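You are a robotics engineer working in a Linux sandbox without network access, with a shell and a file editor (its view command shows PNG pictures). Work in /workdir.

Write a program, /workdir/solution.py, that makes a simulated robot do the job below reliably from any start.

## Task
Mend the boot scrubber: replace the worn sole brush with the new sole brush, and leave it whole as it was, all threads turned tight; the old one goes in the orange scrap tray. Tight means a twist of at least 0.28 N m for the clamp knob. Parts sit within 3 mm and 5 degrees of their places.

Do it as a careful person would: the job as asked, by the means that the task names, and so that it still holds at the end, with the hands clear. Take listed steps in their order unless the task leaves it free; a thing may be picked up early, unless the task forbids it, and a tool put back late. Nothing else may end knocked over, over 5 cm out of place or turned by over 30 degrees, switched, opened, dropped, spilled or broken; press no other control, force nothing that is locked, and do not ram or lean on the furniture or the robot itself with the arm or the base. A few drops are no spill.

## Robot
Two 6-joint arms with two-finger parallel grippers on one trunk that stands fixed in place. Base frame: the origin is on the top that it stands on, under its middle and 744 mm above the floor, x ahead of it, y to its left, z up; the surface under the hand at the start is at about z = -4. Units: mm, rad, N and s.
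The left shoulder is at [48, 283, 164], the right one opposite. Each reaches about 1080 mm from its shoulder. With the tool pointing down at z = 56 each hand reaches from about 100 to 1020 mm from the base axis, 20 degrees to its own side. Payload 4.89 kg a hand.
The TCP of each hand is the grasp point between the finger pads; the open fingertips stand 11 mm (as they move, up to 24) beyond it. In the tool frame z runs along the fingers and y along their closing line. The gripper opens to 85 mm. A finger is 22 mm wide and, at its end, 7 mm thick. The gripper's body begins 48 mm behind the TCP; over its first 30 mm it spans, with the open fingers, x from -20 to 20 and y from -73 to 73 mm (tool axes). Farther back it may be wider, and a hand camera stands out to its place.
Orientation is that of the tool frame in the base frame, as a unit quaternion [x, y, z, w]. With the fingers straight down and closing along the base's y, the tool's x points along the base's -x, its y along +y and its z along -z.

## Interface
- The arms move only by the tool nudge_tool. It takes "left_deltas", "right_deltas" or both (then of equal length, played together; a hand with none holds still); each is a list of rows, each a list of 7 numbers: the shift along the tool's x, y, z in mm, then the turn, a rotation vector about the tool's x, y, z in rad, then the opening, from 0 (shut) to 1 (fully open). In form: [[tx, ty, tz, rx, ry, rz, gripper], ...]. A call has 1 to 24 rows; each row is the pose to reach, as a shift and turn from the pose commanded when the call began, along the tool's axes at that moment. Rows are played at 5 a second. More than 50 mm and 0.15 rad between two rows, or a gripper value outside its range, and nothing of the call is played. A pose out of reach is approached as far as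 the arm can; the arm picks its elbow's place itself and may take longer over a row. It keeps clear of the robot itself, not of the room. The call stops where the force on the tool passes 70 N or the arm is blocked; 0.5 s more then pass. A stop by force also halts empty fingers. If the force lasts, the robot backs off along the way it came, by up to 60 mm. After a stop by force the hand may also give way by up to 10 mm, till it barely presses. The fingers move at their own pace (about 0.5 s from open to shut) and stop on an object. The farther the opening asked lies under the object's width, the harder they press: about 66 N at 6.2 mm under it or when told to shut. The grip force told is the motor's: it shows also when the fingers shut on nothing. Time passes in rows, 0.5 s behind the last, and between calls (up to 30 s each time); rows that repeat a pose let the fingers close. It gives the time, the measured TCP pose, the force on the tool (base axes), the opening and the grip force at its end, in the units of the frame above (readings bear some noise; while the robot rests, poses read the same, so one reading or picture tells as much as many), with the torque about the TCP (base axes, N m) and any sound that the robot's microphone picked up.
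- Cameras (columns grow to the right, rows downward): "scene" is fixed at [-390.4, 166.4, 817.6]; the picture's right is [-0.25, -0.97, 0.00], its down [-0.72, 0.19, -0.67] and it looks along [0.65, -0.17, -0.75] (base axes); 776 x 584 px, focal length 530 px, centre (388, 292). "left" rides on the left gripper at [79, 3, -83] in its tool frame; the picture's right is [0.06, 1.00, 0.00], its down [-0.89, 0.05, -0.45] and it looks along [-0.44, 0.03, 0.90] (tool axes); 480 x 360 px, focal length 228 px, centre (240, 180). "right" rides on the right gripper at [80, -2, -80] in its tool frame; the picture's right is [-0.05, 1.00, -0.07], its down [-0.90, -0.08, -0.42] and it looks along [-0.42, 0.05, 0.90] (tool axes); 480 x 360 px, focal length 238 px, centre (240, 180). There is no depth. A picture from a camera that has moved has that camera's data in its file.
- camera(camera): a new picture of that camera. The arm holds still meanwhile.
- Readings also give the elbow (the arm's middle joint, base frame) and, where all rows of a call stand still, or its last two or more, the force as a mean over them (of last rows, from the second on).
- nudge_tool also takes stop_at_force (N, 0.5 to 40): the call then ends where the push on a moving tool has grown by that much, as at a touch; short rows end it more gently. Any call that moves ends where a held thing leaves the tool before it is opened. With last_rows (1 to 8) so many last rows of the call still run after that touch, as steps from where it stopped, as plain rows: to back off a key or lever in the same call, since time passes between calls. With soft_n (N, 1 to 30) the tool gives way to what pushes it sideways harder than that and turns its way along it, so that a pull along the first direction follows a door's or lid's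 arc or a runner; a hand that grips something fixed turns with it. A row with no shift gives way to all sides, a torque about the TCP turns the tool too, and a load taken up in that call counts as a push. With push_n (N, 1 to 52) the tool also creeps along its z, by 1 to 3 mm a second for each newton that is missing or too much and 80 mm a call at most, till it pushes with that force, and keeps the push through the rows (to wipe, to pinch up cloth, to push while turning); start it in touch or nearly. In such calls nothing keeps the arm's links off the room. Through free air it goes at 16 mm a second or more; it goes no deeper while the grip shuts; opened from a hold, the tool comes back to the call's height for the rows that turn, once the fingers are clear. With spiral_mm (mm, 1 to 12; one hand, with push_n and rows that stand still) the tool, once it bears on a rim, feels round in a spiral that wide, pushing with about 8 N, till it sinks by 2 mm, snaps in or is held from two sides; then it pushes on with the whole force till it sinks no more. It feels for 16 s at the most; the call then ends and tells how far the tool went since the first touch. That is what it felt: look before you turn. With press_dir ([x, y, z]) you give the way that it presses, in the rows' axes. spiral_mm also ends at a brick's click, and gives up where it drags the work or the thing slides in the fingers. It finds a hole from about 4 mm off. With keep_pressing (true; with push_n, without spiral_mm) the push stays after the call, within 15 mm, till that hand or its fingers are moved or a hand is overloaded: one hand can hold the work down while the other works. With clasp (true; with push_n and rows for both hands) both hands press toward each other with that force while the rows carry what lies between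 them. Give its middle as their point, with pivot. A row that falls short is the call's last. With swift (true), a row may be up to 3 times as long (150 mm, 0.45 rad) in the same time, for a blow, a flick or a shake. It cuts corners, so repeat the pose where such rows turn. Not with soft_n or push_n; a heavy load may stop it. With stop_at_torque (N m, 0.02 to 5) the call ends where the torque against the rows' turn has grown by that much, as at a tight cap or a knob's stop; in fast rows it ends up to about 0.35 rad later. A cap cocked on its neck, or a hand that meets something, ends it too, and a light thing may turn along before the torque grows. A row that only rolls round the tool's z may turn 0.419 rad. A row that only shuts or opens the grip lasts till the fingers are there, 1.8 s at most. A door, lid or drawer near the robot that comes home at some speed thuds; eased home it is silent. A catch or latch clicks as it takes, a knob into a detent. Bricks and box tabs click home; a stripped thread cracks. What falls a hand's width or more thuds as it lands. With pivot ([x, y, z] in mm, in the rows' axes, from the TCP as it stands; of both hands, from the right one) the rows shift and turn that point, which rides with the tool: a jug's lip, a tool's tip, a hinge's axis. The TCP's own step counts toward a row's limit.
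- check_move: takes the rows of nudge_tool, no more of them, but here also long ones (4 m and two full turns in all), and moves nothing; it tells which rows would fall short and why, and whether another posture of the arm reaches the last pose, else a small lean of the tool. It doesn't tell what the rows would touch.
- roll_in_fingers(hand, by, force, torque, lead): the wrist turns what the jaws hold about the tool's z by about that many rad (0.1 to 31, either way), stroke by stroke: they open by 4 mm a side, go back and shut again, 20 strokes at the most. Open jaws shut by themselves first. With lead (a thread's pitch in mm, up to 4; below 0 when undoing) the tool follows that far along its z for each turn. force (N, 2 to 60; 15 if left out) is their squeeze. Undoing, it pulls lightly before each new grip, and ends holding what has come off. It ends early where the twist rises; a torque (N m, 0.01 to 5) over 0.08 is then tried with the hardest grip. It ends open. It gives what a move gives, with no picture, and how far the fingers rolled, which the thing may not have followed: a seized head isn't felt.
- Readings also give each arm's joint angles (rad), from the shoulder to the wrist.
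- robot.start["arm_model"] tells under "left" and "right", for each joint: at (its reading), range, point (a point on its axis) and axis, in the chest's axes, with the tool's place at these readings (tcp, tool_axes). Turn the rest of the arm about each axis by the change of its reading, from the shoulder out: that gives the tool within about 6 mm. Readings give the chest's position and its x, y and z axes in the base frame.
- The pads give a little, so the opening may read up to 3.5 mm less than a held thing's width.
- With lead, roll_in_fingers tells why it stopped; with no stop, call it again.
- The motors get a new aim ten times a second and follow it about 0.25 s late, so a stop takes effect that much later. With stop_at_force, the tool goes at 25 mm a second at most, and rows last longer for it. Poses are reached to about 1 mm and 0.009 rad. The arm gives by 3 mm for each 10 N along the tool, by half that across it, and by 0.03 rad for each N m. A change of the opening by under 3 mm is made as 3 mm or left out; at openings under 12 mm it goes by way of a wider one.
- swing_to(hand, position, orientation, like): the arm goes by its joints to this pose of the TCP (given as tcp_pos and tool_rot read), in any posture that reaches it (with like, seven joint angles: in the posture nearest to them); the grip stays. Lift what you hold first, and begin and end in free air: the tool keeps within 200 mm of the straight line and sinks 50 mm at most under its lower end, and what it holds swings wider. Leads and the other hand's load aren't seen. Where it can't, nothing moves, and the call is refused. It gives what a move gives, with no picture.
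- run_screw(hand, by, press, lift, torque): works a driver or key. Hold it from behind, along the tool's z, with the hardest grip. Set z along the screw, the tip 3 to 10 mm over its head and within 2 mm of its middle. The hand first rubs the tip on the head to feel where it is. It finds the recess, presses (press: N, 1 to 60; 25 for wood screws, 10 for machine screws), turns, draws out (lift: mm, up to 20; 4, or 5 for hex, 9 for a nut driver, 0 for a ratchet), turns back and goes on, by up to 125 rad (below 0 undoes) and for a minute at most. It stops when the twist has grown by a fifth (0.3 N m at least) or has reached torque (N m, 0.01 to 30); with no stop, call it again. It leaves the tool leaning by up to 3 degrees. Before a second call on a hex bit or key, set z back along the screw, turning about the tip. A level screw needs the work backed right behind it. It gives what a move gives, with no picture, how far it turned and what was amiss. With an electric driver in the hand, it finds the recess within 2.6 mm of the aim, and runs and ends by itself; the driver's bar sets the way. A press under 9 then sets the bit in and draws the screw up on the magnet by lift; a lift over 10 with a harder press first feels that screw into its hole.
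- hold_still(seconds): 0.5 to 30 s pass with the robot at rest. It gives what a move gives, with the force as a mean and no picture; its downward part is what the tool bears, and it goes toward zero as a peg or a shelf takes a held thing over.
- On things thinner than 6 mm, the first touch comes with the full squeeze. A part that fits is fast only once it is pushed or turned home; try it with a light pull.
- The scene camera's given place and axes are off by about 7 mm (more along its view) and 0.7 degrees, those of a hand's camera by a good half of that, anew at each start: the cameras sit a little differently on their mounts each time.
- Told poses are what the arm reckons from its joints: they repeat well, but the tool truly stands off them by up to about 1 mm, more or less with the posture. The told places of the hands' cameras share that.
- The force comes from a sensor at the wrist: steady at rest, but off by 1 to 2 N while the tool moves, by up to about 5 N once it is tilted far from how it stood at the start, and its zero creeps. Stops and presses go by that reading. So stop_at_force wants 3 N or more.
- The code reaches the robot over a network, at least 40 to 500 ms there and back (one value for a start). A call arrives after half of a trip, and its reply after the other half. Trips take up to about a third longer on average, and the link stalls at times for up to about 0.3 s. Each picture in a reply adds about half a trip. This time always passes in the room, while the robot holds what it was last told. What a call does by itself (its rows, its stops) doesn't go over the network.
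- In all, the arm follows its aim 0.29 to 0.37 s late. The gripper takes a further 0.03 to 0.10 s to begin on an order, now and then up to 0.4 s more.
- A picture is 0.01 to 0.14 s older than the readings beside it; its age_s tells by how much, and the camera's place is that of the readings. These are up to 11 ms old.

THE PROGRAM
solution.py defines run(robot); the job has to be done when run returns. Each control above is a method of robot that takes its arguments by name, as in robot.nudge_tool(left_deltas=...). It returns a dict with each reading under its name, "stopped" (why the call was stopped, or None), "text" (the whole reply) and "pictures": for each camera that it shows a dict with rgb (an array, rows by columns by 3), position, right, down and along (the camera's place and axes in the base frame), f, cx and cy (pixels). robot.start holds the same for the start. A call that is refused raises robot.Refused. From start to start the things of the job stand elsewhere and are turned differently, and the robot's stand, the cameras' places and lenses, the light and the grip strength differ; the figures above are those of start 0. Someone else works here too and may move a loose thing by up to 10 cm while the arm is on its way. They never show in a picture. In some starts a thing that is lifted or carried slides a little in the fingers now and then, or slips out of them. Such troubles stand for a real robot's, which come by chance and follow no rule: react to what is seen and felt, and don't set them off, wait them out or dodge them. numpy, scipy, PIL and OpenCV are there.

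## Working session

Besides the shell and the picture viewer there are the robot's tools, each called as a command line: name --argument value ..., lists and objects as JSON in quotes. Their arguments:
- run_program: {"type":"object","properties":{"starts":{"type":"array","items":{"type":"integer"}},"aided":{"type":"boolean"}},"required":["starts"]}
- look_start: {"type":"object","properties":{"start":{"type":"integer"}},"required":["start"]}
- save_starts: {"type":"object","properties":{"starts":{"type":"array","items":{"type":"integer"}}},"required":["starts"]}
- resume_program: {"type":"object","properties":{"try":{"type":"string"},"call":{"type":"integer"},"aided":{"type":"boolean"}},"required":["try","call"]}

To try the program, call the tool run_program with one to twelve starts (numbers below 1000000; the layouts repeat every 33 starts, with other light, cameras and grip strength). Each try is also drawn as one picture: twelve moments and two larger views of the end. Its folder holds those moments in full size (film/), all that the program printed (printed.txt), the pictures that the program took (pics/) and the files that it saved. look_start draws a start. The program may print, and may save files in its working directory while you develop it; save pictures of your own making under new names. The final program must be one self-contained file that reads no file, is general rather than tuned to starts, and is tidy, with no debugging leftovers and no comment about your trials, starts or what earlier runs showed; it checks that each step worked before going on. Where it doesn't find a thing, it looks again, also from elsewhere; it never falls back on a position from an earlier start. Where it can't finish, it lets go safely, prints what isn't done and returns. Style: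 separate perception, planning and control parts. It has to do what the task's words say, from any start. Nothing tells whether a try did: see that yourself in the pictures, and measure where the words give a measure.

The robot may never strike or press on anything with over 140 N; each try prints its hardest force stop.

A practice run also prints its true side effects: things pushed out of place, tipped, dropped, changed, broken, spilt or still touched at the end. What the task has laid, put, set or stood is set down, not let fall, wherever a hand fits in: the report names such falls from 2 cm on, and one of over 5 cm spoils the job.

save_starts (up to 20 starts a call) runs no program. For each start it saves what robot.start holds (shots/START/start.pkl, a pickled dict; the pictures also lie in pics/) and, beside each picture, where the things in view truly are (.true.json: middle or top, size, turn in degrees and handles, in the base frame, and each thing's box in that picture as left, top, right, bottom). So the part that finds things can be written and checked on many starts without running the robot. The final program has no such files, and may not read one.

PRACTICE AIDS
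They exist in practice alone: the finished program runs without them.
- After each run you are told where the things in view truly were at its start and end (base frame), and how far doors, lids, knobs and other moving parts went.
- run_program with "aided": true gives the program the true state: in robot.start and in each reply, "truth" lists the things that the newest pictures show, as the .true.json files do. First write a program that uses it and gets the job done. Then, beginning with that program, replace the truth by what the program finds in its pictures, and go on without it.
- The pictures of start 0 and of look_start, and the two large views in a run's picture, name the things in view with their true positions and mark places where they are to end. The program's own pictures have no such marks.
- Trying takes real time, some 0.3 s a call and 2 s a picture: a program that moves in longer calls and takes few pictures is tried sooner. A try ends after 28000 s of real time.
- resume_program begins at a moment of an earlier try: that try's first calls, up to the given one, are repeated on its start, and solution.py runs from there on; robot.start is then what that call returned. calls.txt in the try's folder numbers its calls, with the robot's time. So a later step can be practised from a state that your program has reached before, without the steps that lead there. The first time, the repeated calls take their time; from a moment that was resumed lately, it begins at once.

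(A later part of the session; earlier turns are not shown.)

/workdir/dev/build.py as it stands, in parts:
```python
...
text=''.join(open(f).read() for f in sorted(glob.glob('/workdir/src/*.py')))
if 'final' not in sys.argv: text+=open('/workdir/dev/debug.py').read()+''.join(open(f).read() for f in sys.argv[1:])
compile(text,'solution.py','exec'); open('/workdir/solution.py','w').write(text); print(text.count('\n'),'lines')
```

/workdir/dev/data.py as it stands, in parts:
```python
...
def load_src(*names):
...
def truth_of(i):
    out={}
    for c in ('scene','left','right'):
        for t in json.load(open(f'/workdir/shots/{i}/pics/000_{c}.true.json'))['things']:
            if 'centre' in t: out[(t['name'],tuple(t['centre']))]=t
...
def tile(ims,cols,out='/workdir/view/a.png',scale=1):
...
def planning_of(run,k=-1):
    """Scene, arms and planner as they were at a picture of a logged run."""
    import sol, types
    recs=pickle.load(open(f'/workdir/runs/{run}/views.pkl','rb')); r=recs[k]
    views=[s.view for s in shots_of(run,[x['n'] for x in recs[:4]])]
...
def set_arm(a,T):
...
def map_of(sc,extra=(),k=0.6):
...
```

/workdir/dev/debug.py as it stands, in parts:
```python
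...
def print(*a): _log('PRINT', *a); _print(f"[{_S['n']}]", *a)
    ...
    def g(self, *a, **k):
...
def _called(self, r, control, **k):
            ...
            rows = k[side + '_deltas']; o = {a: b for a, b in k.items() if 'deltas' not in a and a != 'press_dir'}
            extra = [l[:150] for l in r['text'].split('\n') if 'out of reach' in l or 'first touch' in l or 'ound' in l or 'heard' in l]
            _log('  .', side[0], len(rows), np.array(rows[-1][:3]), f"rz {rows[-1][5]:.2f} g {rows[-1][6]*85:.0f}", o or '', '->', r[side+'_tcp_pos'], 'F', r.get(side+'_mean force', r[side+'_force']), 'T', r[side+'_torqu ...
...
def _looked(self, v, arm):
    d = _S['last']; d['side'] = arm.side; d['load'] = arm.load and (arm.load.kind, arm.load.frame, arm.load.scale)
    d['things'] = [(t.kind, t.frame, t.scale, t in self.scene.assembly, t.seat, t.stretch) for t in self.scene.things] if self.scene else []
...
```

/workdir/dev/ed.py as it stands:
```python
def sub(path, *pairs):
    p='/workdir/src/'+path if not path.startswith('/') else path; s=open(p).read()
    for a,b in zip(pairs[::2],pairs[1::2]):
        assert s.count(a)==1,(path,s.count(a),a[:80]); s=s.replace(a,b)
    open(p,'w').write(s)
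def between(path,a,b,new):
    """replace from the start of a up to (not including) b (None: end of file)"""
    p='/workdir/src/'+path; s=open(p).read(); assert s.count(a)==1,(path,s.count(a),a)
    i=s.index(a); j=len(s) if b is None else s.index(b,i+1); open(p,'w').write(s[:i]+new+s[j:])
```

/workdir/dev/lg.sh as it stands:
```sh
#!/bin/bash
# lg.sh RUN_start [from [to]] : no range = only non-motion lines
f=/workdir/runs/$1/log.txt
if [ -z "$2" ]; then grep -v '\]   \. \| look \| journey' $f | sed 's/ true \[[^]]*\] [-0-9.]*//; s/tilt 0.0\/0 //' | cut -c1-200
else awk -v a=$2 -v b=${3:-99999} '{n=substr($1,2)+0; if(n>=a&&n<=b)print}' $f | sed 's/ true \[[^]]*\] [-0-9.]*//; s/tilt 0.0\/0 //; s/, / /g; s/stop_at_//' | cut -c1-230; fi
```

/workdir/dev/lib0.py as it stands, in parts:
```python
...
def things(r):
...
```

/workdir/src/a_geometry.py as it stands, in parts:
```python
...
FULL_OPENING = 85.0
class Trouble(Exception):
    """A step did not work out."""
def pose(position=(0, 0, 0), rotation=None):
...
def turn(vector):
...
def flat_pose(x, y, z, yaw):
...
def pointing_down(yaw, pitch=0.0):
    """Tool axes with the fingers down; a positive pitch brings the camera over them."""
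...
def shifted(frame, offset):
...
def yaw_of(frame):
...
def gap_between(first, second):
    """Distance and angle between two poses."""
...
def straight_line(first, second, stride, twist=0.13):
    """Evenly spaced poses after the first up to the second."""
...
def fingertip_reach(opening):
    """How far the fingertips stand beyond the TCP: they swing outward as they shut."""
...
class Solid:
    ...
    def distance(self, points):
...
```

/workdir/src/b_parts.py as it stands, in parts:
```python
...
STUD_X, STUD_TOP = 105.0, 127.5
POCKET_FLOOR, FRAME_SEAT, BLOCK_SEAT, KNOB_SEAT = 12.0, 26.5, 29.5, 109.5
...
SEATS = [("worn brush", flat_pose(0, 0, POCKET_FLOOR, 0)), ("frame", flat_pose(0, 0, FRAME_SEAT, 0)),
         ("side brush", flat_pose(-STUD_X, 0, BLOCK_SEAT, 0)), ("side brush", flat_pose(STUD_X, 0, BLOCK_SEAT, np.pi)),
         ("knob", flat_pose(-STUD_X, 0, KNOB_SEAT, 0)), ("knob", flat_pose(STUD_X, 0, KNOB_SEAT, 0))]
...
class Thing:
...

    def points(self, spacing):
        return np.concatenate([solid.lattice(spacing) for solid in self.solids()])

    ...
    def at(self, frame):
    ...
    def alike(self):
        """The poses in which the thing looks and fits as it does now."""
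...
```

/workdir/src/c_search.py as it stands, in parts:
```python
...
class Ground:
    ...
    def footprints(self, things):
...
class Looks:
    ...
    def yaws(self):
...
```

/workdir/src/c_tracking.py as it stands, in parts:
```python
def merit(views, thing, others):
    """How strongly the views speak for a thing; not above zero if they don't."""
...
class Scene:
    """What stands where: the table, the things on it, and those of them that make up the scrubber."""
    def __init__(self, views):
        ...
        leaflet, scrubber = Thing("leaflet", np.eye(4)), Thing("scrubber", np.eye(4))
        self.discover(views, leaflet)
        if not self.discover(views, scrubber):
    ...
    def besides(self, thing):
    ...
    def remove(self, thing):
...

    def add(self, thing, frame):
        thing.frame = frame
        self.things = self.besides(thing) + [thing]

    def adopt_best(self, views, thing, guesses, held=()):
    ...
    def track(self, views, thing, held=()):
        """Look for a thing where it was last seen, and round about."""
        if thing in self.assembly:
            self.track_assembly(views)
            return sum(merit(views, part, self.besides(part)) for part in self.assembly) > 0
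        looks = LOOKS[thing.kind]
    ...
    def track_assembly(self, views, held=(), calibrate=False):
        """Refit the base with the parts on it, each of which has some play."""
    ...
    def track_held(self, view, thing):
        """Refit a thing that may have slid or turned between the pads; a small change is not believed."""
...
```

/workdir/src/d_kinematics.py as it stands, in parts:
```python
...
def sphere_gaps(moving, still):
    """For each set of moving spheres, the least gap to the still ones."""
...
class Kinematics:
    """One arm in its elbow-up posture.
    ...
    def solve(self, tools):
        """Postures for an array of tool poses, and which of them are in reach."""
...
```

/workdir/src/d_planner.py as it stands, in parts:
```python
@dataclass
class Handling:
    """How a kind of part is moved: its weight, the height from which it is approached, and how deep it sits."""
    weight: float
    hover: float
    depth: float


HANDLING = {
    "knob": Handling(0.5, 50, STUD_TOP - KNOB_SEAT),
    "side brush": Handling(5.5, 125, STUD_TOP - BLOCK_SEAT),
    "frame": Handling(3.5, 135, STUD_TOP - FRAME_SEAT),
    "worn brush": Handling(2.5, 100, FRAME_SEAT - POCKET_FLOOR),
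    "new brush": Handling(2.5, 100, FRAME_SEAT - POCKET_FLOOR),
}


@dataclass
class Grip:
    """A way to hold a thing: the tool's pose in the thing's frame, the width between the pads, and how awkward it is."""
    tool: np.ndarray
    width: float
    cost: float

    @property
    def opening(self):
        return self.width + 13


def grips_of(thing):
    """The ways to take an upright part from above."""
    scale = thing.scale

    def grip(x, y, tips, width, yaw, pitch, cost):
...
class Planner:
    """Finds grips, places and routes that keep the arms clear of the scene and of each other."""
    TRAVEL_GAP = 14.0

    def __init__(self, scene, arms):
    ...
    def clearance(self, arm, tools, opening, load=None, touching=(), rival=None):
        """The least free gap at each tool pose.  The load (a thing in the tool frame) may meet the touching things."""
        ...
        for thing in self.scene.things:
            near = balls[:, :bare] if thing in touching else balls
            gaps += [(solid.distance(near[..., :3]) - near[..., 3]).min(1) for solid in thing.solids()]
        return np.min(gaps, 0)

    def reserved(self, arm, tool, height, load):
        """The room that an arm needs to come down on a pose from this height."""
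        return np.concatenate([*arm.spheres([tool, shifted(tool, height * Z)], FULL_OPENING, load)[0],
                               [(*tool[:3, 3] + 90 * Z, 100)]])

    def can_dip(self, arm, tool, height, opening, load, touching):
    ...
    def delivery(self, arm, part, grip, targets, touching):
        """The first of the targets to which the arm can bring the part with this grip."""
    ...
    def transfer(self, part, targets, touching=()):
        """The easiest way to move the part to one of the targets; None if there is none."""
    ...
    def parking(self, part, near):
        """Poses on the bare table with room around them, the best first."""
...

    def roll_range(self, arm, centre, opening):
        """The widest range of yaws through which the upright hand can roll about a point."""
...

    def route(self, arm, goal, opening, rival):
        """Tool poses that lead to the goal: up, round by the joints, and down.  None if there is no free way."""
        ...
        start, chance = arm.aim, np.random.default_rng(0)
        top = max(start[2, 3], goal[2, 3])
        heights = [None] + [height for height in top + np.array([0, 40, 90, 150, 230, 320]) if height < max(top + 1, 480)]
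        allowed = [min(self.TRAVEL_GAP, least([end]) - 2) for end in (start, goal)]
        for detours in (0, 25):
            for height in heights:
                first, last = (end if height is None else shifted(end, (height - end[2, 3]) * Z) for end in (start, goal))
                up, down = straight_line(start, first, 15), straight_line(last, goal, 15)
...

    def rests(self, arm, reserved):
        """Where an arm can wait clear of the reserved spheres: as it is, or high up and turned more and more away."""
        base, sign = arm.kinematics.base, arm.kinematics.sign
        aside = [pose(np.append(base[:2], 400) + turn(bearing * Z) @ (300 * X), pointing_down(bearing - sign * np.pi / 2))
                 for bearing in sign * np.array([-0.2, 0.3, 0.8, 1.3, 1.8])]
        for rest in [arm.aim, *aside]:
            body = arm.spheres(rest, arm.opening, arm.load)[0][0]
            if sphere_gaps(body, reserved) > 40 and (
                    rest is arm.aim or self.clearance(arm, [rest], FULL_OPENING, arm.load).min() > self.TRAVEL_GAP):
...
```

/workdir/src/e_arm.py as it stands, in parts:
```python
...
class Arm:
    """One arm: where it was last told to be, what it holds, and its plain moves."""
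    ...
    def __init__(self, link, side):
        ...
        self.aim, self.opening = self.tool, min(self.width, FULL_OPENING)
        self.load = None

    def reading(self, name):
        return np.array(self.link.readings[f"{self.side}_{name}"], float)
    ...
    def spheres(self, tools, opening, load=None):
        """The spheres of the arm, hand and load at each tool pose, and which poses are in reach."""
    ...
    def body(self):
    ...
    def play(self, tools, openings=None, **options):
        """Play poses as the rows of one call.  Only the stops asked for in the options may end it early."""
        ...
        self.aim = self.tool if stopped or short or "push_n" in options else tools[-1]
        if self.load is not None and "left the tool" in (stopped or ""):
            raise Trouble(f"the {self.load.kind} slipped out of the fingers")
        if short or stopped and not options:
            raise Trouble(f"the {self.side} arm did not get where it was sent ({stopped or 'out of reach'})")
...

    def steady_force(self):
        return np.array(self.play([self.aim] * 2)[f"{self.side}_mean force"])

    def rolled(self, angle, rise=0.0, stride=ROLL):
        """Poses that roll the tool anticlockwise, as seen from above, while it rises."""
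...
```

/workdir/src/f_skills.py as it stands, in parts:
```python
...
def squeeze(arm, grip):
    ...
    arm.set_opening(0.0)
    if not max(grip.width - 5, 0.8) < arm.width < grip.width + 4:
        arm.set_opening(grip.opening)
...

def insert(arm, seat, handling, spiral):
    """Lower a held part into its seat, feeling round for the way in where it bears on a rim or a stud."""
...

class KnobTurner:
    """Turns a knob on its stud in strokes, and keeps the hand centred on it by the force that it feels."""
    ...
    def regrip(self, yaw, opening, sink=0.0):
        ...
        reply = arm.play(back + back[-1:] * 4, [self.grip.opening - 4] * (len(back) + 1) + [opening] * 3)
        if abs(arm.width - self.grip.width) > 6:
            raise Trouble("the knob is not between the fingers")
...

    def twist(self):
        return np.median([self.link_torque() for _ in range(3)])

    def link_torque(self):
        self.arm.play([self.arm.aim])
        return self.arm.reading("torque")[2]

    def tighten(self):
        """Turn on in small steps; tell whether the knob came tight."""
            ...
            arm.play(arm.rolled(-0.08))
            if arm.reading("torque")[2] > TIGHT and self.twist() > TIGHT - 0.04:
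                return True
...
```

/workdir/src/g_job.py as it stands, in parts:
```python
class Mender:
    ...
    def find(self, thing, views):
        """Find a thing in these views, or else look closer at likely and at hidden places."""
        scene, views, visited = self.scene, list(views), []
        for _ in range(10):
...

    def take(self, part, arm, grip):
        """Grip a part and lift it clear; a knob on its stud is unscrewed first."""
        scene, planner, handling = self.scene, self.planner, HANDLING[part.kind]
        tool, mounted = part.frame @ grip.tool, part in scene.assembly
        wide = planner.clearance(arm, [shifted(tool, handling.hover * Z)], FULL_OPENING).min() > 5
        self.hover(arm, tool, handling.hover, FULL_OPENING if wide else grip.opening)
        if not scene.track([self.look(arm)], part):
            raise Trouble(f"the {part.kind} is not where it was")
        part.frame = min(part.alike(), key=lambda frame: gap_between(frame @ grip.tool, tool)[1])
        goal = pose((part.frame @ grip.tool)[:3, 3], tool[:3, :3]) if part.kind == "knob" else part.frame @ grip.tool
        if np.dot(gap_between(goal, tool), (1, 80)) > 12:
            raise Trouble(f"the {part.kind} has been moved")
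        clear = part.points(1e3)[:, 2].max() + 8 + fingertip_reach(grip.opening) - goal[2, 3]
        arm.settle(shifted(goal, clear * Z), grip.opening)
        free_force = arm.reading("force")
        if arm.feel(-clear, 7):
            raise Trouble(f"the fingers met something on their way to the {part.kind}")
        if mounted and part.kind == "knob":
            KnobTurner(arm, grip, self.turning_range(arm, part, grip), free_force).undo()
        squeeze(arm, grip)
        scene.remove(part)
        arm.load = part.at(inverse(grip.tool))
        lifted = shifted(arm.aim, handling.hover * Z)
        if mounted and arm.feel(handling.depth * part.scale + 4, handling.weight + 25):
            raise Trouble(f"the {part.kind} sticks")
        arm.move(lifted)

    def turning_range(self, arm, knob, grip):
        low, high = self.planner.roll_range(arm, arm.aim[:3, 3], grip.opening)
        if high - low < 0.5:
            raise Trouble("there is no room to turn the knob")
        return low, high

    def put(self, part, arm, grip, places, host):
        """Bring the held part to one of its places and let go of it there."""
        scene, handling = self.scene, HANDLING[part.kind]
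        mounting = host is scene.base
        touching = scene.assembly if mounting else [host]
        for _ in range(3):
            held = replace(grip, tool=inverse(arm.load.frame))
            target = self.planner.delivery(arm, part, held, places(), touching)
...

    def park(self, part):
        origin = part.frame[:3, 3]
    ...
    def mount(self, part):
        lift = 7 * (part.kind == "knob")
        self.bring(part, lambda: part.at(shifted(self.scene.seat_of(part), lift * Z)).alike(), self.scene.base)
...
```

```bash
cd /workdir; for d in runs/023_*; do echo $d; dev/lg.sh $(basename $d) | cut -c1-110 | sed 's/discover //; s/tilt 0.0 //' | tr '\n' ';'; echo; done
```

```text
runs/023_start0
[7 5s] True leaflet err [1.7 1.1 0.8] yaw 0.2 sup 0.82 337 1.4s;[7 5s] True scrubber at [256.2  18.3  67.1] yaw -57.9 sup 0.91 921 5.0s;[7 5s] True tray at [  3.8 193.5  11.2] yaw -61.4 sup 1.00 107 1.5s;[11 24s]  assembly base err [-0.2 -0.5  1.2] yaw -0.3 len 305.4 sup 0.75 189;[11 24s] True tray err [ 0.1 -0.6  1.5] yaw -0.6 sup 0.98 166 2.3s;[11 24s] True new brush err [-0.5 -0.3  0.1] yaw 0.6 sup 0.97 142 1.3s;
runs/023_start10
[7 6s] True leaflet at [ 541.9 -153.   123.9] yaw -99.7 sup 0.88 283 1.4s;[7 6s] True scrubber at [ 308.3 -154.4   59.2] yaw -95.7 sup 0.67 828 3.8s;[7 6s] True tray err [-0.8  0.  -0.6] yaw -1.0 sup 1.00 239 1.6s;[17 38s]  assembly base err [0.1 0.4 0.1] yaw 0.3 len 273.6 sup 0.69 289;[17 38s] True tray err [-0.3 -0.2  0.4] yaw -0.5 sup 0.97 307 3.2s;[17 38s] True new brush err [ 0.4  0.6 -0.1] yaw -0.5 sup 0.97 131 1.4s;
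runs/023_start12
[7 7s] True leaflet err [ 0.7 -2.4 -2.6] yaw -0.4 sup 0.98 308 2.5s;[7 7s] True scrubber at [ 221.9 -110.4   60.2] yaw -75.4 sup 0.85 797 5.1s;[7 7s] True tray err [ 2.7  0.  -0.5] yaw 0.5 sup 1.00 155 1.5s;[17 42s]  assembly base err [-0.1 -0.8  0.2] yaw 0.6 len 279.9 sup 0.60 263;[17 42s] True tray err [ 1.9 -2.3  1.5] yaw 0.8 sup 0.95 221 3.1s;[17 42s] True new brush err [ 0.8 -0.4 -1. ] yaw 0.2 sup 0.98 148 1.4s;
runs/023_start14
[7 6s] True leaflet at [ 589.4 -179.6  130.3] yaw -95.8 sup 1.00 233 2.8s;[7 6s] True scrubber at [ 259.3 -166.6   66.7] yaw -96.5 sup 0.85 760 3.9s;[7 6s] True tray err [2.1 0.1 1.5] yaw -0.2 sup 0.96 193 1.6s;[17 39s]  assembly base err [ 0.4 -0.5  1.8] yaw -0.4 len 305.0 sup 0.64 292;[17 39s] True tray err [ 1.8 -1.5  0.4] yaw -0.3 sup 0.96 274 3.2s;[17 39s] True new brush err [-0.6  0.2  0.7] yaw -0.2 sup 0.99 113 1.5s;
runs/023_start19
[7 7s] True leaflet at [538.7  77.1 133.5] yaw -82.3 sup 0.98 274 4.3s;[7 7s] True scrubber at [186.2  25.9  63.3] yaw -84.0 sup 0.87 789 5.0s;[7 7s] True tray err [ 1.3  0.3 -1.3] yaw 0.1 sup 0.99 155 1.5s;[16 43s]  assembly base err [-1.   0.1  0.9] yaw 0.1 len 288.8 sup 0.56 281;[16 43s] True tray err [-1.1 -2.2  0.8] yaw 0.1 sup 0.97 236 3.5s;[16 43s] True new brush err [-0.3  0.5  0.4] yaw 0.7 sup 0.93 289 1.8s;
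runs/023_start22
[7 6s] True leaflet err [-1.3  3.1 -1.9] yaw 0.0 sup 0.89 318 2.7s;[7 6s] True scrubber at [ 225.4 -108.2   59.6] yaw -90.5 sup 0.89 680 5.0s;[7 6s] True tray err [ 0.5  1.4 -0.2] yaw 0.0 sup 0.99 126 1.6s;[17 42s]  assembly base err [ 0.2  0.5 -0.5] yaw 0.4 len 274.2 sup 0.61 270;[17 42s] True tray err [1.3 1.2 0.7] yaw -0.1 sup 0.98 150 3.1s;[17 42s] True new brush err [ 0.7  0.2 -0.8] yaw 0.3 sup 0.96 137 1.4s;
runs/023_start24
[7 5s] True leaflet at [592.4 -49.8 121.3] yaw -95.8 sup 0.99 258 3.8s;[7 5s] True scrubber at [222.7 -18.1  60. ] yaw -94.7 sup 0.86 813 5.2s;[7 5s] True tray err [ 1.   0.1 -0.7] yaw -0.2 sup 0.99 234 1.5s;[17 39s]  assembly base err [-0.3  0.8  1. ] yaw 0.5 len 275.4 sup 0.56 252;[17 39s] True tray err [-1.6 -0.7  1.2] yaw -0.1 sup 0.99 367 3.1s;[17 39s] True new brush err [0.  0.5 0.5] yaw 0.1 sup 0.94 255 1.5s;
runs/023_start25
[7 6s] True leaflet err [-4.4 -1.7 -2.8] yaw -0.7 sup 0.99 333 1.4s;[7 6s] True scrubber at [206.1  -0.8  58.6] yaw -53.9 sup 0.93 789 3.8s;[7 6s] True tray at [ 48.2 192.1  14. ] yaw -60.2 sup 0.99 110 1.5s;[11 22s]  assembly base err [-1.5 -0.3  1.4] yaw 0.1 len 269.4 sup 0.83 213;[11 22s] True tray err [-0.2 -0.9  1.6] yaw 0.4 sup 0.98 147 2.5s;[11 22s] True new brush err [-1.6  0.7  0.8] yaw 0.5 sup 0.98 134 1.2s;
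runs/023_start29
[7 5s] True leaflet at [582.3 -37.4 130.1] yaw -74.5 sup 0.85 256 3.7s;[7 5s] True scrubber at [164.   -8.8  68.7] yaw -86.5 sup 0.92 887 4.9s;[7 5s] True tray err [ 2.4  1.4 -3. ] yaw 0.3 sup 1.00 234 1.5s;[16 37s]  assembly base err [0.3 0.4 0.9] yaw 0.2 len 311.9 sup 0.65 249;[16 37s] True tray err [ 0.  -0.9  0.2] yaw 0.8 sup 0.90 333 3.3s;[16 37s] True new brush err [ 0.3  0.3 -0.2] yaw 0.3 sup 0.97 351 2.8s;
runs/023_start3
[7 6s] True leaflet err [-4.6  2.2  3.2] yaw -0.0 sup 0.96 291 2.7s;[7 6s] True scrubber at [153.6 -46.   66. ] yaw -101.2 sup 0.89 819 5.1s;[7 6s] True tray err [ 2.7  1.1 -1.6] yaw -0.1 sup 0.99 221 1.6s;[16 38s]  assembly base err [-0.2 -0.7  0.9] yaw 0.1 len 305.5 sup 0.68 305;[16 38s] True tray err [ 1.2 -0.5  0.7] yaw 0.0 sup 0.95 293 3.3s;[16 38s] True new brush err [ 0.5 -0.3 -0.2] yaw 0.5 sup 0.90 67 1.6s;
runs/023_start4
[7 6s] True leaflet err [ 5.2  0.2 -2. ] yaw -0.2 sup 0.97 267 1.3s;[7 6s] True scrubber at [164.   -1.5  61. ] yaw -81.1 sup 0.77 780 4.8s;[7 6s] True tray err [ 2.   0.7 -1.6] yaw -0.6 sup 0.99 132 1.5s;[16 36s]  assembly base err [-0.9 -0.4  2. ] yaw -0.3 len 279.8 sup 0.56 269;[16 36s] True tray err [ 3.5 -1.   1.5] yaw -0.6 sup 0.92 243 3.1s;[16 36s] True new brush err [-1.9 -1.2  0.8] yaw 0.1 sup 0.97 219 1.6s;
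runs/023_start8
[7 5s] True leaflet at [ 573.5 -153.6  131.4] yaw -91.0 sup 0.98 227 2.7s;[7 5s] True scrubber at [304.7 -48.6  65.9] yaw -86.2 sup 0.86 1006 5.6s;[7 5s] True tray err [ 0.9  0.4 -0.2] yaw 0.0 sup 0.99 191 1.6s;[17 39s]  assembly base err [-0.3  0.8  0.8] yaw -0.4 len 306.5 sup 0.71 319;[17 39s] True tray err [-0.3  0.9  0.4] yaw 0.5 sup 0.99 232 3.1s;[17 39s] True new brush err [ 0.9  1.2 -0.5] yaw 0.8 sup 0.96 163 1.5s;
```

```bash
cd /workdir && python3 - <<'E'
import sys; sys.path.insert(0,'dev')
from ed import *
between('d_planner.py','@dataclass\nclass Handling','@dataclass\nclass Grip','''@dataclass
class Handling:
    """How a kind of part is moved.

    It is approached from the hover height, sinks by the depth from the rim or
    stud top into its seat, and may seem to stop short of that by the slack.
    """
    weight: float
    hover: float
    depth: float
    slack: float


THREAD_LENGTH = 7.0
HANDLING = {
    "knob": Handling(0.5, 50, STUD_TOP - KNOB_SEAT - THREAD_LENGTH, 5),
    "side brush": Handling(5.5, 125, STUD_TOP - BLOCK_SEAT, 7),
    "frame": Handling(3.5, 135, STUD_TOP - FRAME_SEAT, 14),
    "worn brush": Handling(2.5, 100, FRAME_SEAT - POCKET_FLOOR, 4),
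    "new brush": Handling(2.5, 100, FRAME_SEAT - POCKET_FLOOR, 4),
}


''')
sub('d_planner.py','''        return self.width + 13

''','''        return self.width + 13

    def fits(self, width):
        return max(self.width - 6, 0.8) < width < self.width + 5

''','''    TRAVEL_GAP = 14.0
''','''    TRAVEL_GAP, TRAVEL_HEIGHT = 14.0, 95.0
''','''        return np.concatenate([*arm.spheres([tool, shifted(tool, height * Z)], FULL_OPENING, load)[0],
                               [(*tool[:3, 3] + 90 * Z, 100)]])
''','''        rolls = np.arange(6) * np.pi / 3 if tool[2, 3] > self.scene.ground.height + KNOB_SEAT else [0]
        tools = [shifted(tool, height * Z)] + [tool @ flat_pose(0, 0, 0, roll) for roll in rolls]
        return np.concatenate([*arm.spheres(tools[:2], FULL_OPENING, load)[0], *arm.spheres(tools[1:], FULL_OPENING)[0]])
''','''on a pose from this height."""''','''on a pose from this height and, up at the knobs, to roll there."""''',
'''        top = max(start[2, 3], goal[2, 3])
        heights = [None] + [height for height in top + np.array([0, 40, 90, 150, 230, 320]) if height < max(top + 1, 480)]
''','''        hang = max(end[2, 3] - arm.spheres(end, opening, arm.load)[0][0, Kinematics.LINKS:, 2].min() for end in (start, goal))
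        lowest = self.scene.ground.height + hang + self.TRAVEL_HEIGHT * (gap_between(start, goal)[0] > 30)
        heights = [height for height in lowest + np.array([0, 50, 100, 160, 230, 310, 400]) if height < 580]
''','(end if height is None else shifted(end, (height - end[2, 3]) * Z) for end','(shifted(end, max(height - end[2, 3], 0) * Z) for end',
'''        aside = [pose(np.append(base[:2], 400) + turn(bearing * Z) @ (300 * X), pointing_down(bearing - sign * np.pi / 2))
                 for bearing in sign * np.array([-0.2, 0.3, 0.8, 1.3, 1.8])]
''','''        aside = [pose(np.append(base[:2], height) + turn(bearing * Z) @ (reach * X), pointing_down(bearing - sign * np.pi / 2))
                 for height, reach in ((400, 300), (600, 330)) for bearing in sign * np.array([-0.2, 0.3, 0.8, 1.3, 1.8, -0.6])]
''','sphere_gaps(body, reserved) > 40','sphere_gaps(body[Kinematics.COLUMN:], reserved) > 30',
'''    def roll_range(''','''    def stopovers(self, part, targets, touching):
        """A few poses on the table from which the part could be moved on to a target."""
        origin, found = part.frame, []
        for part.frame in self.parking(part, targets[0][:3, 3]):
            if len(found) < 4 and self.transfer(part, targets, touching):
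                found.append(part.frame)
        part.frame = origin
        return found

    def roll_range(''')
sub('e_arm.py','''        self.load = None

''','''        self.part = self.grip = None

    @property
    def load(self):
        """The held part in the tool frame."""
        return self.part and self.part.at(inverse(self.grip.tool))

''','''        if self.load is not None and "left the tool" in (stopped or ""):
            raise Trouble(f"the {self.load.kind} slipped out of the fingers")
''','''        if self.part and ("left the tool" in (stopped or "") or not self.grip.fits(self.width)):
            self.part.frame = self.tool @ self.load.frame
            lost, self.part = self.part, None
            raise Trouble(f"the {lost.kind} slipped out of the fingers")
''','''    def steady_force(self):
        return np.array(self.play([self.aim] * 2)[f"{self.side}_mean force"])

''','')
between('f_skills.py','def insert(','class KnobTurner','''def insert(arm, height):
    """Lower the held part into its seat, feeling round for the way in where it bears on a rim or a stud."""
    handling = HANDLING[arm.part.kind]
    rim, force = height + handling.depth * arm.part.scale, handling.weight + 5
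    for attempt in range(4):
        touched = attempt == 0 and lower_onto(arm, rim, force, 5) or lower_onto(arm, height, force, 8)
        level = arm.tool[2, 3]
        if touched and level < height + handling.slack:
            return
        if not touched or attempt == 3:
            break
        arm.play([arm.aim] * 2, push_n=force + 2, spiral_mm=6, press_dir=(arm.aim[:3, :3].T @ -Z).tolist())
        if arm.tool[2, 3] > level - 2:
            break
    raise Trouble(f"the {arm.part.kind} did not go into its place")


''')
sub('f_skills.py','if not max(grip.width - 5, 0.8) < arm.width < grip.width + 4:','if not grip.fits(arm.width):','if abs(arm.width - self.grip.width) > 6:','if not self.grip.fits(arm.width):')
between('f_skills.py','    def twist(','    def tighten','''    def twist(self):
        """The twist on the knob, from a fresh reading."""
        return self.arm.play([self.arm.aim])[f"{self.arm.side}_torque"][2]

''')
sub('f_skills.py','and self.twist() > TIGHT - 0.04','and np.median([self.twist() for _ in range(3)]) > TIGHT - 0.04')
between('g_job.py','    def take(','    def park(','''    def take(self, part, arm, grip):
        """Grip a part and lift it clear; a knob on its stud is unscrewed first."""
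        scene, planner, handling = self.scene, self.planner, HANDLING[part.kind]
        tool, mounted = part.frame @ grip.tool, part in scene.assembly
        wide = planner.clearance(arm, [shifted(tool, handling.hover * Z)], FULL_OPENING).min() > 5
        self.hover(arm, tool, handling.hover, FULL_OPENING if wide else grip.opening)
        if not scene.track([self.look(arm)], part):
            scene.remove(part)
            raise Trouble(f"the {part.kind} is not where it was")
        part.frame = min(part.alike(), key=lambda frame: gap_between(frame @ grip.tool, tool)[1])
        goal = pose((part.frame @ grip.tool)[:3, 3], tool[:3, :3]) if part.kind == "knob" else part.frame @ grip.tool
        if np.dot(gap_between(goal, tool), (1, 80)) > 12:
            raise Trouble(f"the {part.kind} has been moved")
        clear = part.points(1e3)[:, 2].max() + 8 + fingertip_reach(grip.opening) - goal[2, 3]
        arm.settle(shifted(goal, clear * Z), grip.opening)
        free_force = arm.reading("force")
        if arm.feel(-clear, 7):
            raise Trouble(f"the fingers met something on their way to the {part.kind}")
        if mounted and part.kind == "knob":
            self.knob_turner(arm, grip, free_force).undo()
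        squeeze(arm, grip)
        scene.remove(part)
        arm.part, arm.grip = part, grip
        lifted = shifted(arm.aim, handling.hover * Z)
        if mounted and arm.feel(handling.depth * part.scale + 4, handling.weight + 25):
            raise Trouble(f"the {part.kind} sticks")
        arm.move(lifted)

    def knob_turner(self, arm, grip, free_force):
        low, high = self.planner.roll_range(arm, arm.aim[:3, 3], grip.opening)
        if high - low < 0.5:
            raise Trouble("there is no room to turn the knob")
        return KnobTurner(arm, grip, (low, high), free_force)

    def line_up(self, arm, places, host):
        """Hold the part over one of its places, and see there how it hangs and where the host stands."""
        scene, part = self.scene, arm.part
        for _ in range(3):
            target = self.planner.delivery(arm, part, arm.grip, places(), scene.parts_of(host))
            if target is None:
                break
            self.hover(arm, target @ arm.grip.tool, HANDLING[part.kind].hover, 0.0)
            view = self.look(arm)
            carried = scene.track_held(view, part.at(arm.tool @ arm.load.frame))
            arm.grip = replace(arm.grip, tool=inverse(carried.frame) @ arm.tool)
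            if part.kind == "knob":
                target = flat_pose(*target[:3, 3], yaw_of(carried.frame))
            if host is None:
                return target
            before = host.frame
            if not scene.track([view], host, [carried]) and host is not scene.base:
                scene.remove(host)
                raise Trouble(f"the {host.kind} is not where it was")
            if np.dot(gap_between(before, host.frame), (1, 100)) < 10:
                return host.frame @ inverse(before) @ target
        raise Trouble(f"the {part.kind} cannot be put down with this grip")

    def put(self, arm, places, host=None):
        """Bring the held part to one of its places and let go of it there."""
        scene, part, handling = self.scene, arm.part, HANDLING[arm.part.kind]
        mounting = host is scene.base
        target = self.line_up(arm, places, host)
        tool = target @ arm.grip.tool
        arm.settle(shifted(tool, (handling.depth * part.scale + 10 if mounting else 45) * Z))
        free_force = arm.reading("force")
        if mounting:
            insert(arm, tool[2, 3])
        elif not lower_onto(arm, tool[2, 3], handling.weight + 3, 10) or arm.tool[2, 3] > tool[2, 3] + handling.slack + 6:
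            scene.ground.bare &= ~scene.ground.footprints([part.at(target)])
            raise Trouble(f"the {part.kind} found no proper footing")
        scene.add(part, target, mounting)
        arm.part = None
        if mounting and part.kind == "knob":
            self.knob_turner(arm, arm.grip, free_force).run_down()
        arm.set_opening(arm.grip.opening - 4)
        arm.move(shifted(arm.aim, handling.hover * Z))
        if not scene.track([self.look(arm)], part):
            scene.remove(part)
            raise Trouble(f"the {part.kind} is not where it was put")

    def back_off(self):
        """After trouble: lift the hands out of the work, and set down what they hold."""
        for arm in self.arms:
            arm.aim = arm.tool
            rise = self.scene.ground.height + 260 - arm.aim[2, 3]
            if arm.part is None and arm.opening < FULL_OPENING:
                arm.set_opening(max(arm.opening, min(arm.width + 8, FULL_OPENING)))
            if rise > 10 and arm.feel(rise, 30):
                raise Trouble(f"the {arm.side} hand is caught")
            if arm.part:
                self.put(arm, lambda: self.planner.parking(arm.part, arm.aim[:3, 3]))

    def bring(self, part, places, host=None):
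        """Move a part to one of its places, on the host or else on the table; try again after trouble."""
        scene, planner, troubled = self.scene, self.planner, False
        for _ in range(self.ATTEMPTS):
            try:
                if troubled:
                    self.back_off()
                for thing in (part, host):
                    if thing and thing not in scene.things:
                        self.find(thing, [self.look_at(thing.frame[:3, 3] * (1, 1, 0), 330)])
                plan = planner.transfer(part, places(), scene.parts_of(host))
                if plan:
                    self.take(part, plan.arm, plan.grip)
                    return self.put(plan.arm, places, host)
                stopovers = planner.stopovers(part, places(), scene.parts_of(host))
                plan = planner.transfer(part, stopovers)
                if plan is None:
                    break
                self.take(part, plan.arm, plan.grip)
                self.put(plan.arm, lambda: stopovers)
            except Trouble as trouble:
                print(f"Trying again: {trouble}.")
                troubled = True
        raise Trouble(f"the {part.kind} could not be moved to its place")

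''')
sub('g_job.py','''0.45))

''','''0.45))
    ATTEMPTS = 7

''','self.scene, list(views), []','self.scene, list(filter(None, views)), []','lift = 7 * (part','lift = THREAD_LENGTH * (part')
sub('c_tracking.py','''    def add(self, thing, frame):
        thing.frame = frame
        self.things = self.besides(thing) + [thing]
''','''    def parts_of(self, host):
        return self.assembly if host is self.base else [host]

    def add(self, thing, frame, mounted=False):
        self.remove(thing)
        thing.frame = frame
        self.things.append(thing)
        if mounted:
            self.assembly.append(thing)
''','''            self.track_assembly(views)
            return sum(merit(views, part, self.besides(part)) for''','''            self.track_assembly(views, held)
            return sum(merit(views, part, self.besides(part) + list(held)) for''')
sub('/workdir/dev/debug.py',"d['load'] = arm.load and","d['load'] = arm.part and")
E
cat > dev/sim.py <<'E'
"""Runs the job's planning on a surveyed scene with a make-believe robot: python3 dev/sim.py [-v] runs..."""
import sys,time; sys.path.insert(0,'/workdir/dev')
from data import *
globals().update(load_src()); import sol
V='-v' in sys.argv; np.set_printoptions(precision=0,suppress=True)
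def fake_play(self,tools,openings=None,**o):
    op=np.broadcast_to(self.opening if openings is None else openings,len(tools)); set_arm(self,tools[-1]); self.opening=float(op[-1])
    self.link.readings[self.side+'_width']=max(self.opening,self.grip.width if self.part else 0); ST['rows']+=len(tools)
    assert self.kinematics.solve(tools)[1].all(),'out of reach'
    return {'stopped':None}
sol.Arm.play=fake_play
def fake_squeeze(arm,grip): arm.opening=0.; arm.link.readings[arm.side+'_width']=grip.width
sol.squeeze=fake_squeeze
sol.lower_onto=lambda arm,h,*a:arm.play([shifted(arm.aim,(h-arm.aim[2,3])*Z)]) and True
sol.insert=lambda arm,h:sol.lower_onto(arm,h)
sol.KnobTurner.undo=sol.KnobTurner.run_down=lambda s:ST['log'].append('(%.1f)'%(s.yaws[1]-s.yaws[0]))
sol.Mender.look=lambda s,a:None
sol.Scene.track=lambda *a,**k:True
sol.Scene.track_held=lambda s,v,t,*a:t
_take=sol.Mender.take
def take(s,part,arm,grip): ST['log'].append(f"{part.kind[:2]}:{arm.side[0]}{grip.cost:.0f}".rstrip('0') if grip.cost==0 else f"{part.kind[:2]}:{arm.side[0]}{grip.cost:.0f}"); _take(s,part,arm,grip)
sol.Mender.take=take
_scrap=sol.Mender.scrap
def scrap(s,*a): ST['map']=map_of(s.scene,k=0.3); _scrap(s,*a)
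sol.Mender.scrap=scrap
sol.print=lambda *a:ST['log'].append('['+' '.join(map(str,a))+']')
def simulate(run,change=None):
    global ST; ST={'rows':0,'log':[],'map':None}; t=time.time()
    m=Mender.__new__(Mender); recs=pickle.load(open(f'/workdir/runs/{run}/views.pkl','rb'))
    k=next(i for i,r in enumerate(recs) if any(x[0]=='new brush' for x in r['things']))
    m.scene,m.arms,m.planner=planning_of(run,k); m.link=m.arms[0].link
    for p,(_,seat) in zip(m.scene.assembly[1:],SEATS): p.seat=seat
    get=lambda k:next(t for t in m.scene.things if t.kind==k)
    if change: change(m)
    m.survey=lambda:(get('tray'),get('new brush'))
    try: m.mend(); ok='OK  '
    except Trouble as e: ok='FAIL'; ST['log'].append(str(e)); ST['map']=map_of(m.scene,k=0.3)
    print(run,ok,ST['rows'],'rows %.0fs'%(time.time()-t),' '.join(ST['log'])[:400],flush=True); return m,ST
if __name__=='__main__':
    maps=[simulate(r.split('/')[-1])[1]['map'] for r in sys.argv[1:] if r[0]!='-']
    tile(maps,4)
E
python3 dev/sim.py runs/022_* runs/023_*
```

```text
022_start1 FAIL 270 rows 86s kn:r (5.6) kn:l (5.6) si:r si:l fr:l the worn brush could not be moved to its place
022_start2 OK   821 rows 9s kn:r (5.6) kn:l (5.6) si:r si:l fr:r wo:l ne:r fr:r si:l si:r kn:l (5.6) kn:r (5.6)
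022_start5 OK   673 rows 9s kn:r (5.6) kn:r (5.6) si:r si:l fr:l wo:l ne:l fr:l si:l si:r kn:r (5.6) kn:r (5.6)Traceback (most recent call last):
  File "/workdir/dev/sim.py", line 40, in <module>
    maps=[simulate(r.split('/')[-1])[1]['map'] for r in sys.argv[1:] if r[0]!='-']
          ~~~~~~~~^^^^^^^^^^^^^^^^^^
  File "/workdir/dev/sim.py", line 36, in simulate
    try: m.mend(); ok='OK  '
         ~~~~~~^^
  File "/workdir/src/g_job.py", line 211, in mend
    self.mount(part)
    ~~~~~~~~~~^^^^^^
  File "/workdir/src/g_job.py", line 201, in mount
    self.bring(part, lambda: part.at(shifted(self.scene.seat_of(part), lift * Z)).alike(), self.scene.base)
    ~~~~~~~~~~^^^^^^^^^^^^^^^^^^^^^^^^^^^^^^^^^^^^^^^^^^^^^^^^^^^^^^^^^^^^^^^^^^^^^^^^^^^^^^^^^^^^^^^^^^^^^
  File "/workdir/src/g_job.py", line 173, in bring
    self.back_off()
    ~~~~~~~~~~~~~^^
  File "/workdir/src/g_job.py", line 162, in back_off
    if rise > 10 and arm.feel(rise, 30):
                     ~~~~~~~~^^^^^^^^^^
  File "/workdir/src/e_arm.py", line 103, in feel
    return self.move(shifted(self.aim, rise * Z), stride=stride, stop_at_force=force)
           ~~~~~~~~~^^^^^^^^^^^^^^^^^^^^^^^^^^^^^^^^^^^^^^^^^^^^^^^^^^^^^^^^^^^^^^^^^
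  File "/workdir/src/e_arm.py", line 90, in move
    return self.follow(straight_line(self.aim, goal, stride, self.TWIST), opening, **options)
           ~~~~~~~~~~~^^^^^^^^^^^^^^^^^^^^^^^^^^^^^^^^^^^^^^^^^^^^^^^^^^^^^^^^^^^^^^^^^^^^^^^
  File "/workdir/src/e_arm.py", line 76, in follow
    return any(self.play(tools[first:first + self.ROWS], opening, **options)["stopped"]
               for first in range(0, len(tools), self.ROWS))
  File "/workdir/src/e_arm.py", line 76, in <genexpr>
    return any(self.play(tools[first:first + self.ROWS], opening, **options)["stopped"]
               ~~~~~~~~~^^^^^^^^^^^^^^^^^^^^^^^^^^^^^^^^^^^^^^^^^^^^^^^^^^^^
  File "/workdir/dev/sim.py", line 9, in fake_play
    assert self.kinematics.solve(tools)[1].all(),'out of reach'
           ~~~~~~~~~~~~~~~~~~~~~~~~~~~~~~~~~~~^^
AssertionError: out of reach
```

```bash
cd /workdir && python3 - <<'E'
import sys,json; sys.path.insert(0,'dev')
for i in (1,7,9,15,23,29):
  for c in ('scene','left'):
    T=[t for t in json.load(open(f'shots/{i}/pics/000_{c}.true.json'))['things'] if 'tray' in t['name']]
    if len(T)==2: print(i,[{k:v for k,v in t.items() if k not in('box','name','yaw')} for t in T]); break
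from ed import *
sub('/workdir/dev/sim.py',"except Trouble as e:","except (Trouble,AssertionError) as e:")
sub('d_planner.py','''        for part.frame in self.parking(part, targets[0][:3, 3]):
''','''        for part.frame in self.parking(part, targets[0][:3, 3])[::3]:
''')
E
python3 dev/sim.py runs/022_start6 runs/023_*
```

```text
1 [{'top': [468.0, 198.0, 0.0], 'size': [92.0, 224.0]}, {'centre': [468.0, 198.0, 13.0], 'size': [105.0, 238.0, 33.0], 'tilt': 0, 'foot_top_z': [-4.0, 30.0]}]
7 [{'top': [243.0, 256.0, 1.0], 'size': [90.0, 212.0]}, {'centre': [243.0, 256.0, 14.0], 'size': [103.0, 226.0, 33.0], 'tilt': 0, 'foot_top_z': [-3.0, 31.0]}]
9 [{'top': [334.0, 200.0, 1.0], 'size': [90.0, 207.0]}, {'centre': [334.0, 200.0, 16.0], 'size': [103.0, 220.0, 37.0], 'tilt': 0, 'foot_top_z': [-3.0, 34.0]}]
15 [{'top': [251.0, 283.0, 2.0], 'size': [102.0, 211.0]}, {'centre': [251.0, 283.0, 15.0], 'size': [117.0, 225.0, 33.0], 'tilt': 0, 'foot_top_z': [-2.0, 31.0]}]
23 [{'top': [369.0, 260.0, 1.0], 'size': [102.0, 205.0]}, {'centre': [369.0, 260.0, 15.0], 'size': [117.0, 219.0, 35.0], 'tilt': 0, 'foot_top_z': [-3.0, 33.0]}]
29 [{'top': [385.0, 249.0, 0.0], 'size': [92.0, 233.0]}, {'centre': [385.0, 249.0, 14.0], 'size': [106.0, 249.0, 35.0], 'tilt': 0, 'foot_top_z': [-4.0, 31.0]}]
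022_start6 FAIL 445 rows 9s kn:r (5.6) kn:r (5.6) si:r si:l fr:l wo:r ne:l200 [Trying again: there is no free way for the left arm.] out of reachTraceback (most recent call last):
  File "/workdir/dev/sim.py", line 40, in <module>
    maps=[simulate(r.split('/')[-1])[1]['map'] for r in sys.argv[1:] if r[0]!='-']
          ~~~~~~~~^^^^^^^^^^^^^^^^^^
  File "/workdir/dev/sim.py", line 36, in simulate
    try: m.mend(); ok='OK  '
         ~~~~~~^^
  File "/workdir/src/g_job.py", line 208, in mend
    self.park(part)
    ~~~~~~~~~^^^^^^
  File "/workdir/src/g_job.py", line 194, in park
    self.bring(part, lambda: self.planner.parking(part, origin))
    ~~~~~~~~~~^^^^^^^^^^^^^^^^^^^^^^^^^^^^^^^^^^^^^^^^^^^^^^^^^^
  File "/workdir/src/g_job.py", line 181, in bring
    stopovers = planner.stopovers(part, places(), scene.parts_of(host))
  File "/workdir/src/d_planner.py", line 165, in stopovers
    for part.frame in self.parking(part, targets[0][:3, 3])[::3]:
                                         ~~~~~~~^^^
IndexError: list index out of range
```

View /workdir/view/a.png

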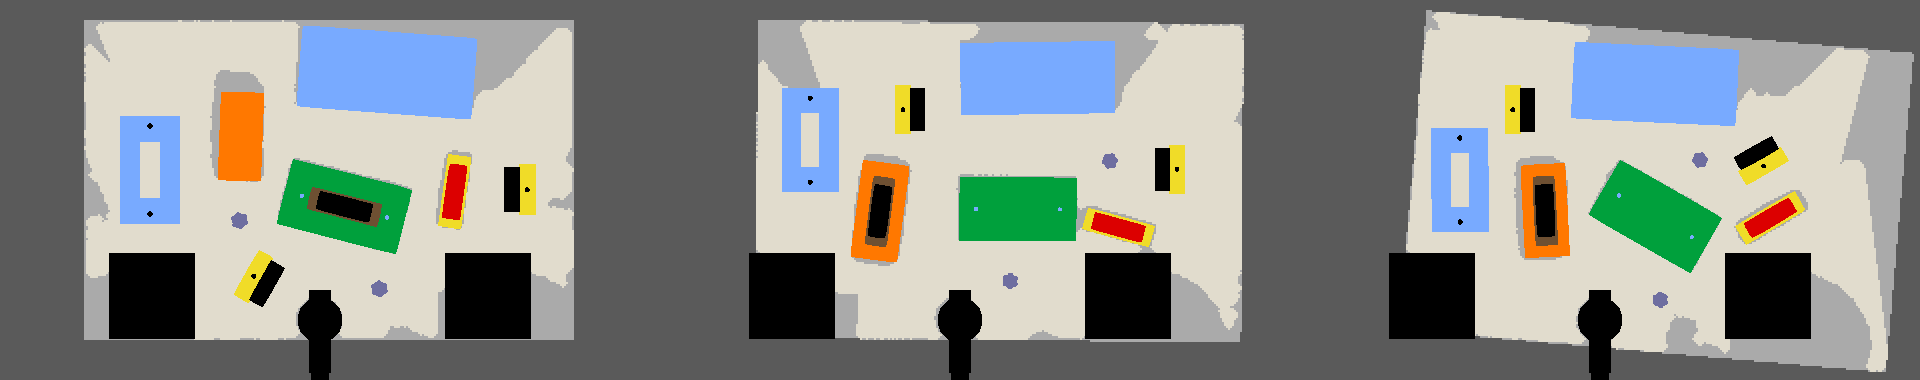

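```bash
cd /workdir && python3 - <<'E'
import sys,json; sys.path.insert(0,'dev')
from ed import *
between('d_planner.py','    def route(','    def rests(','''    def ascent(self, arm, tool, height, opening, rival=None):
        """Poses from this one straight up to the height, or as far as the arm gets freely."""
        tools = [tool] + straight_line(tool, shifted(tool, max(height - tool[2, 3], 0) * Z), 15)
        gaps = self.clearance(arm, tools, opening, arm.load, rival=rival)
        free = np.append(gaps >= min(self.TRAVEL_GAP, gaps[0] - 2), False)
        return tools[:free.argmin()]

    def route(self, arm, goal, opening, rival):
        """Three legs of tool poses to the goal: up, round by the joints, and down.  None if there is no free way."""
        def least(tools):
            return self.clearance(arm, tools, opening, arm.load, rival=rival).min()

        def swing(first, second):
            ends = arm.kinematics.solve([first, second])[0]
            sweep_length = np.abs(ends[1] - ends[0]) @ [700, 500, 400, 300, 300, 150]
            return list(arm.kinematics.tools(np.linspace(*ends, int(sweep_length / 18) + 2)))

        start, chance = arm.aim, np.random.default_rng(0)
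        hang = max(end[2, 3] - arm.spheres(end, opening, arm.load)[0][0, Kinematics.LINKS:, 2].min() for end in (start, goal))
        lowest = self.scene.ground.height + hang + self.TRAVEL_HEIGHT * (gap_between(start, goal)[0] > 30)
        for detours, height in itertools.product((0, 25), lowest + np.array([0, 50, 100, 160, 230, 310])):
            up, down = (self.ascent(arm, end, height, opening, rival) for end in (start, goal))
            needed = min(self.TRAVEL_GAP, least([up[-1], down[-1]]) - 1)
            if needed < 0:
                continue
            direct = swing(up[-1], down[-1])
            vias = [shifted(direct[chance.integers(len(direct))], chance.normal((0, 0, 40), (110, 110, 50)))
                    @ flat_pose(0, 0, 0, chance.normal(0, 0.8)) for _ in range(detours)]
            ways = (swing(up[-1], via) + swing(via, down[-1]) for via in vias if least([via]) > needed) if detours else [direct]
            for way in ways:
                if least(way[::4]) >= needed and least(way) >= needed:
                    return [up, way, down[::-1]]
        return None

''')
sub('d_planner.py','self.parking(part, targets[0][:3, 3])[::3]','self.parking(part, origin[:3, 3])[::3]')
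sub('g_job.py','''            rise = self.scene.ground.height + 260 - arm.aim[2, 3]
''','''            rises = np.arange(0, self.scene.ground.height + 260 - arm.aim[2, 3], 10)
            rise = max((rise for rise in rises if arm.kinematics.solve(shifted(arm.aim, rise * Z))[1]), default=0)
''')
E
python3 dev/sim.py runs/022_start6 runs/023_*
```

```text
022_start6 OK   667 rows 9s kn:r (5.6) kn:r (5.6) si:r si:l fr:l wo:r ne:l200 fr:l si:l si:r kn:r (5.6) kn:r (5.6)
023_start0 FAIL 218 rows 9s kn:r (5.6) kn:l (5.6) si:r si:r the frame could not be moved to its place
023_start10 OK   641 rows 8s kn:r (5.6) kn:l (5.6) si:r si:l fr:l wo:r ne:l200 fr:l si:l si:r kn:l (5.6) kn:r (5.6)
023_start12 OK   650 rows 10s kn:r (5.6) kn:l (5.6) si:r si:l fr:l wo:l ne:r fr:l si:l si:r kn:l (5.6) kn:r (5.6)
Still running in the background as job /tmp/bash_jobs.1000/4867b14b943c (pid 4599).
```

```bash
cd /workdir && cat /tmp/bash_jobs.1000/4867b14b943c/stdout | tail -2; kill -- -$(cat /tmp/bash_jobs.1000/4867b14b943c/pid); timeout -s INT 30 python3 dev/sim.py runs/023_start14 2>&1 | grep -v '^    ' | tail -14
```

```text
023_start10 OK   641 rows 8s kn:r (5.6) kn:l (5.6) si:r si:l fr:l wo:r ne:l200 fr:l si:l si:r kn:l (5.6) kn:r (5.6)
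023_start12 OK   650 rows 10s kn:r (5.6) kn:l (5.6) si:r si:l fr:l wo:l ne:r fr:l si:l si:r kn:l (5.6) kn:r (5.6)
  File "/workdir/dev/sim.py", line 36, in simulate
  File "/workdir/src/g_job.py", line 209, in mend
  File "/workdir/src/g_job.py", line 195, in park
  File "/workdir/src/g_job.py", line 181, in bring
  File "/workdir/src/g_job.py", line 136, in put
  File "/workdir/src/g_job.py", line 116, in line_up
  File "/workdir/src/g_job.py", line 72, in hover
  File "/workdir/src/g_job.py", line 64, in go
  File "/workdir/src/d_planner.py", line 230, in journey
  File "/workdir/src/d_planner.py", line 210, in route
  File "/workdir/src/d_planner.py", line 190, in least
  File "/workdir/src/d_planner.py", line 95, in clearance
  File "/workdir/src/a_geometry.py", line 129, in distance
KeyboardInterrupt
```

```bash
cd /workdir && python3 - <<'E'
import sys,json; sys.path.insert(0,'dev')
from ed import *
sub('d_planner.py','''            near = balls[:, :bare] if thing in touching else balls
            gaps += [(solid.distance(near[..., :3]) - near[..., 3]).min(1) for solid in thing.solids()]
''','''            gaps.append(thing.gaps(balls[:, :bare] if thing in touching else balls).min(1))
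''')
sub('b_parts.py','''    def points(self, spacing):''','''    def gaps(self, spheres, enough=30.0):
        """The gap to each sphere; gaps that are wide enough are not worked out."""
        solids, gaps = self.solids(), np.full(spheres.shape[:-1], enough)
        radius = max(np.linalg.norm(solid.frame[:3, 3] - self.frame[:3, 3]) + np.linalg.norm(solid.half) for solid in solids)
        near = np.linalg.norm(spheres[..., :3] - self.frame[:3, 3], axis=-1) - spheres[..., 3] < radius + enough
        if near.any():
            gaps[near] = np.min([solid.distance(spheres[near][:, :3]) for solid in solids], 0) - spheres[near][:, 3]
        return np.minimum(gaps, enough)

    def points(self, spacing):''')
E
cat > dev/t10.py <<'E'
import sys; sys.path.insert(0,'dev')
import sim; from sim import *
def journey(pl,arm,goal,opening,reserved,J=sol.Planner.journey):
    R=sol.Planner.route; n=[0]
    def route(s,a,g,o,rival):
        t=time.time(); r=R(s,a,g,o,rival)
        if r is None:
            print('no route',a.side,a.part and a.part.kind,a.aim[:3,3],g[:3,3],np.degrees(a.kinematics.solve([a.aim,g])[0]).tolist(),s.clearance(a,[a.aim,g],o,a.load,rival=rival),why(s,a,[a.aim],o,a.load),why(s,a,[g],o,a.load),'%.1fs'%(time.time()-t)); n[0]+=1
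            if n[0]>2: raise AssertionError
        return r
    sol.Planner.route=route
    try: return J(pl,arm,goal,opening,reserved)
    finally: sol.Planner.route=R
sol.Planner.journey=journey
tile([simulate(r)[1]['map'] for r in sys.argv[1:]],2,scale=1.5)
E
timeout 200 python3 dev/t10.py 023_start14 023_start0 | sed 's/\(\.[0-9]\)[0-9]*/\1/g'
```

```text
no route right side brush [ 246. -280.  244.] [ 300. -618.  213.] [[1.7, -45.1, 131.8, 1.0e-66, -3.2e-68, 7.7], [-65.0, -28.3, 130.5, 0.0, 0.0, -65.0]] [21. 16.] {} {} 4.5s
no route right side brush [ 246. -280.  244.] [ 300. -618.  213.] [[1.7, -45.1, 131.8, 1.0e-66, -3.2e-68, 7.7], [-65.0, -28.3, 130.5, 0.0, 0.0, -65.0]] [21. 16.] {} {} 4.6s
no route right side brush [ 246. -280.  244.] [ 300. -618.  213.] [[1.7, -45.1, 131.8, 1.0e-66, -3.2e-68, 7.7], [-65.0, -28.3, 130.5, 0.0, 0.0, -65.0]] [21. 16.] {} {} 4.5s
023_start14 FAIL 126 rows 16s kn:r (5.6) kn:l (5.6) si:r 
023_start0 FAIL 218 rows 7s kn:r (5.6) kn:l (5.6) si:r si:r the frame could not be moved to its place
```

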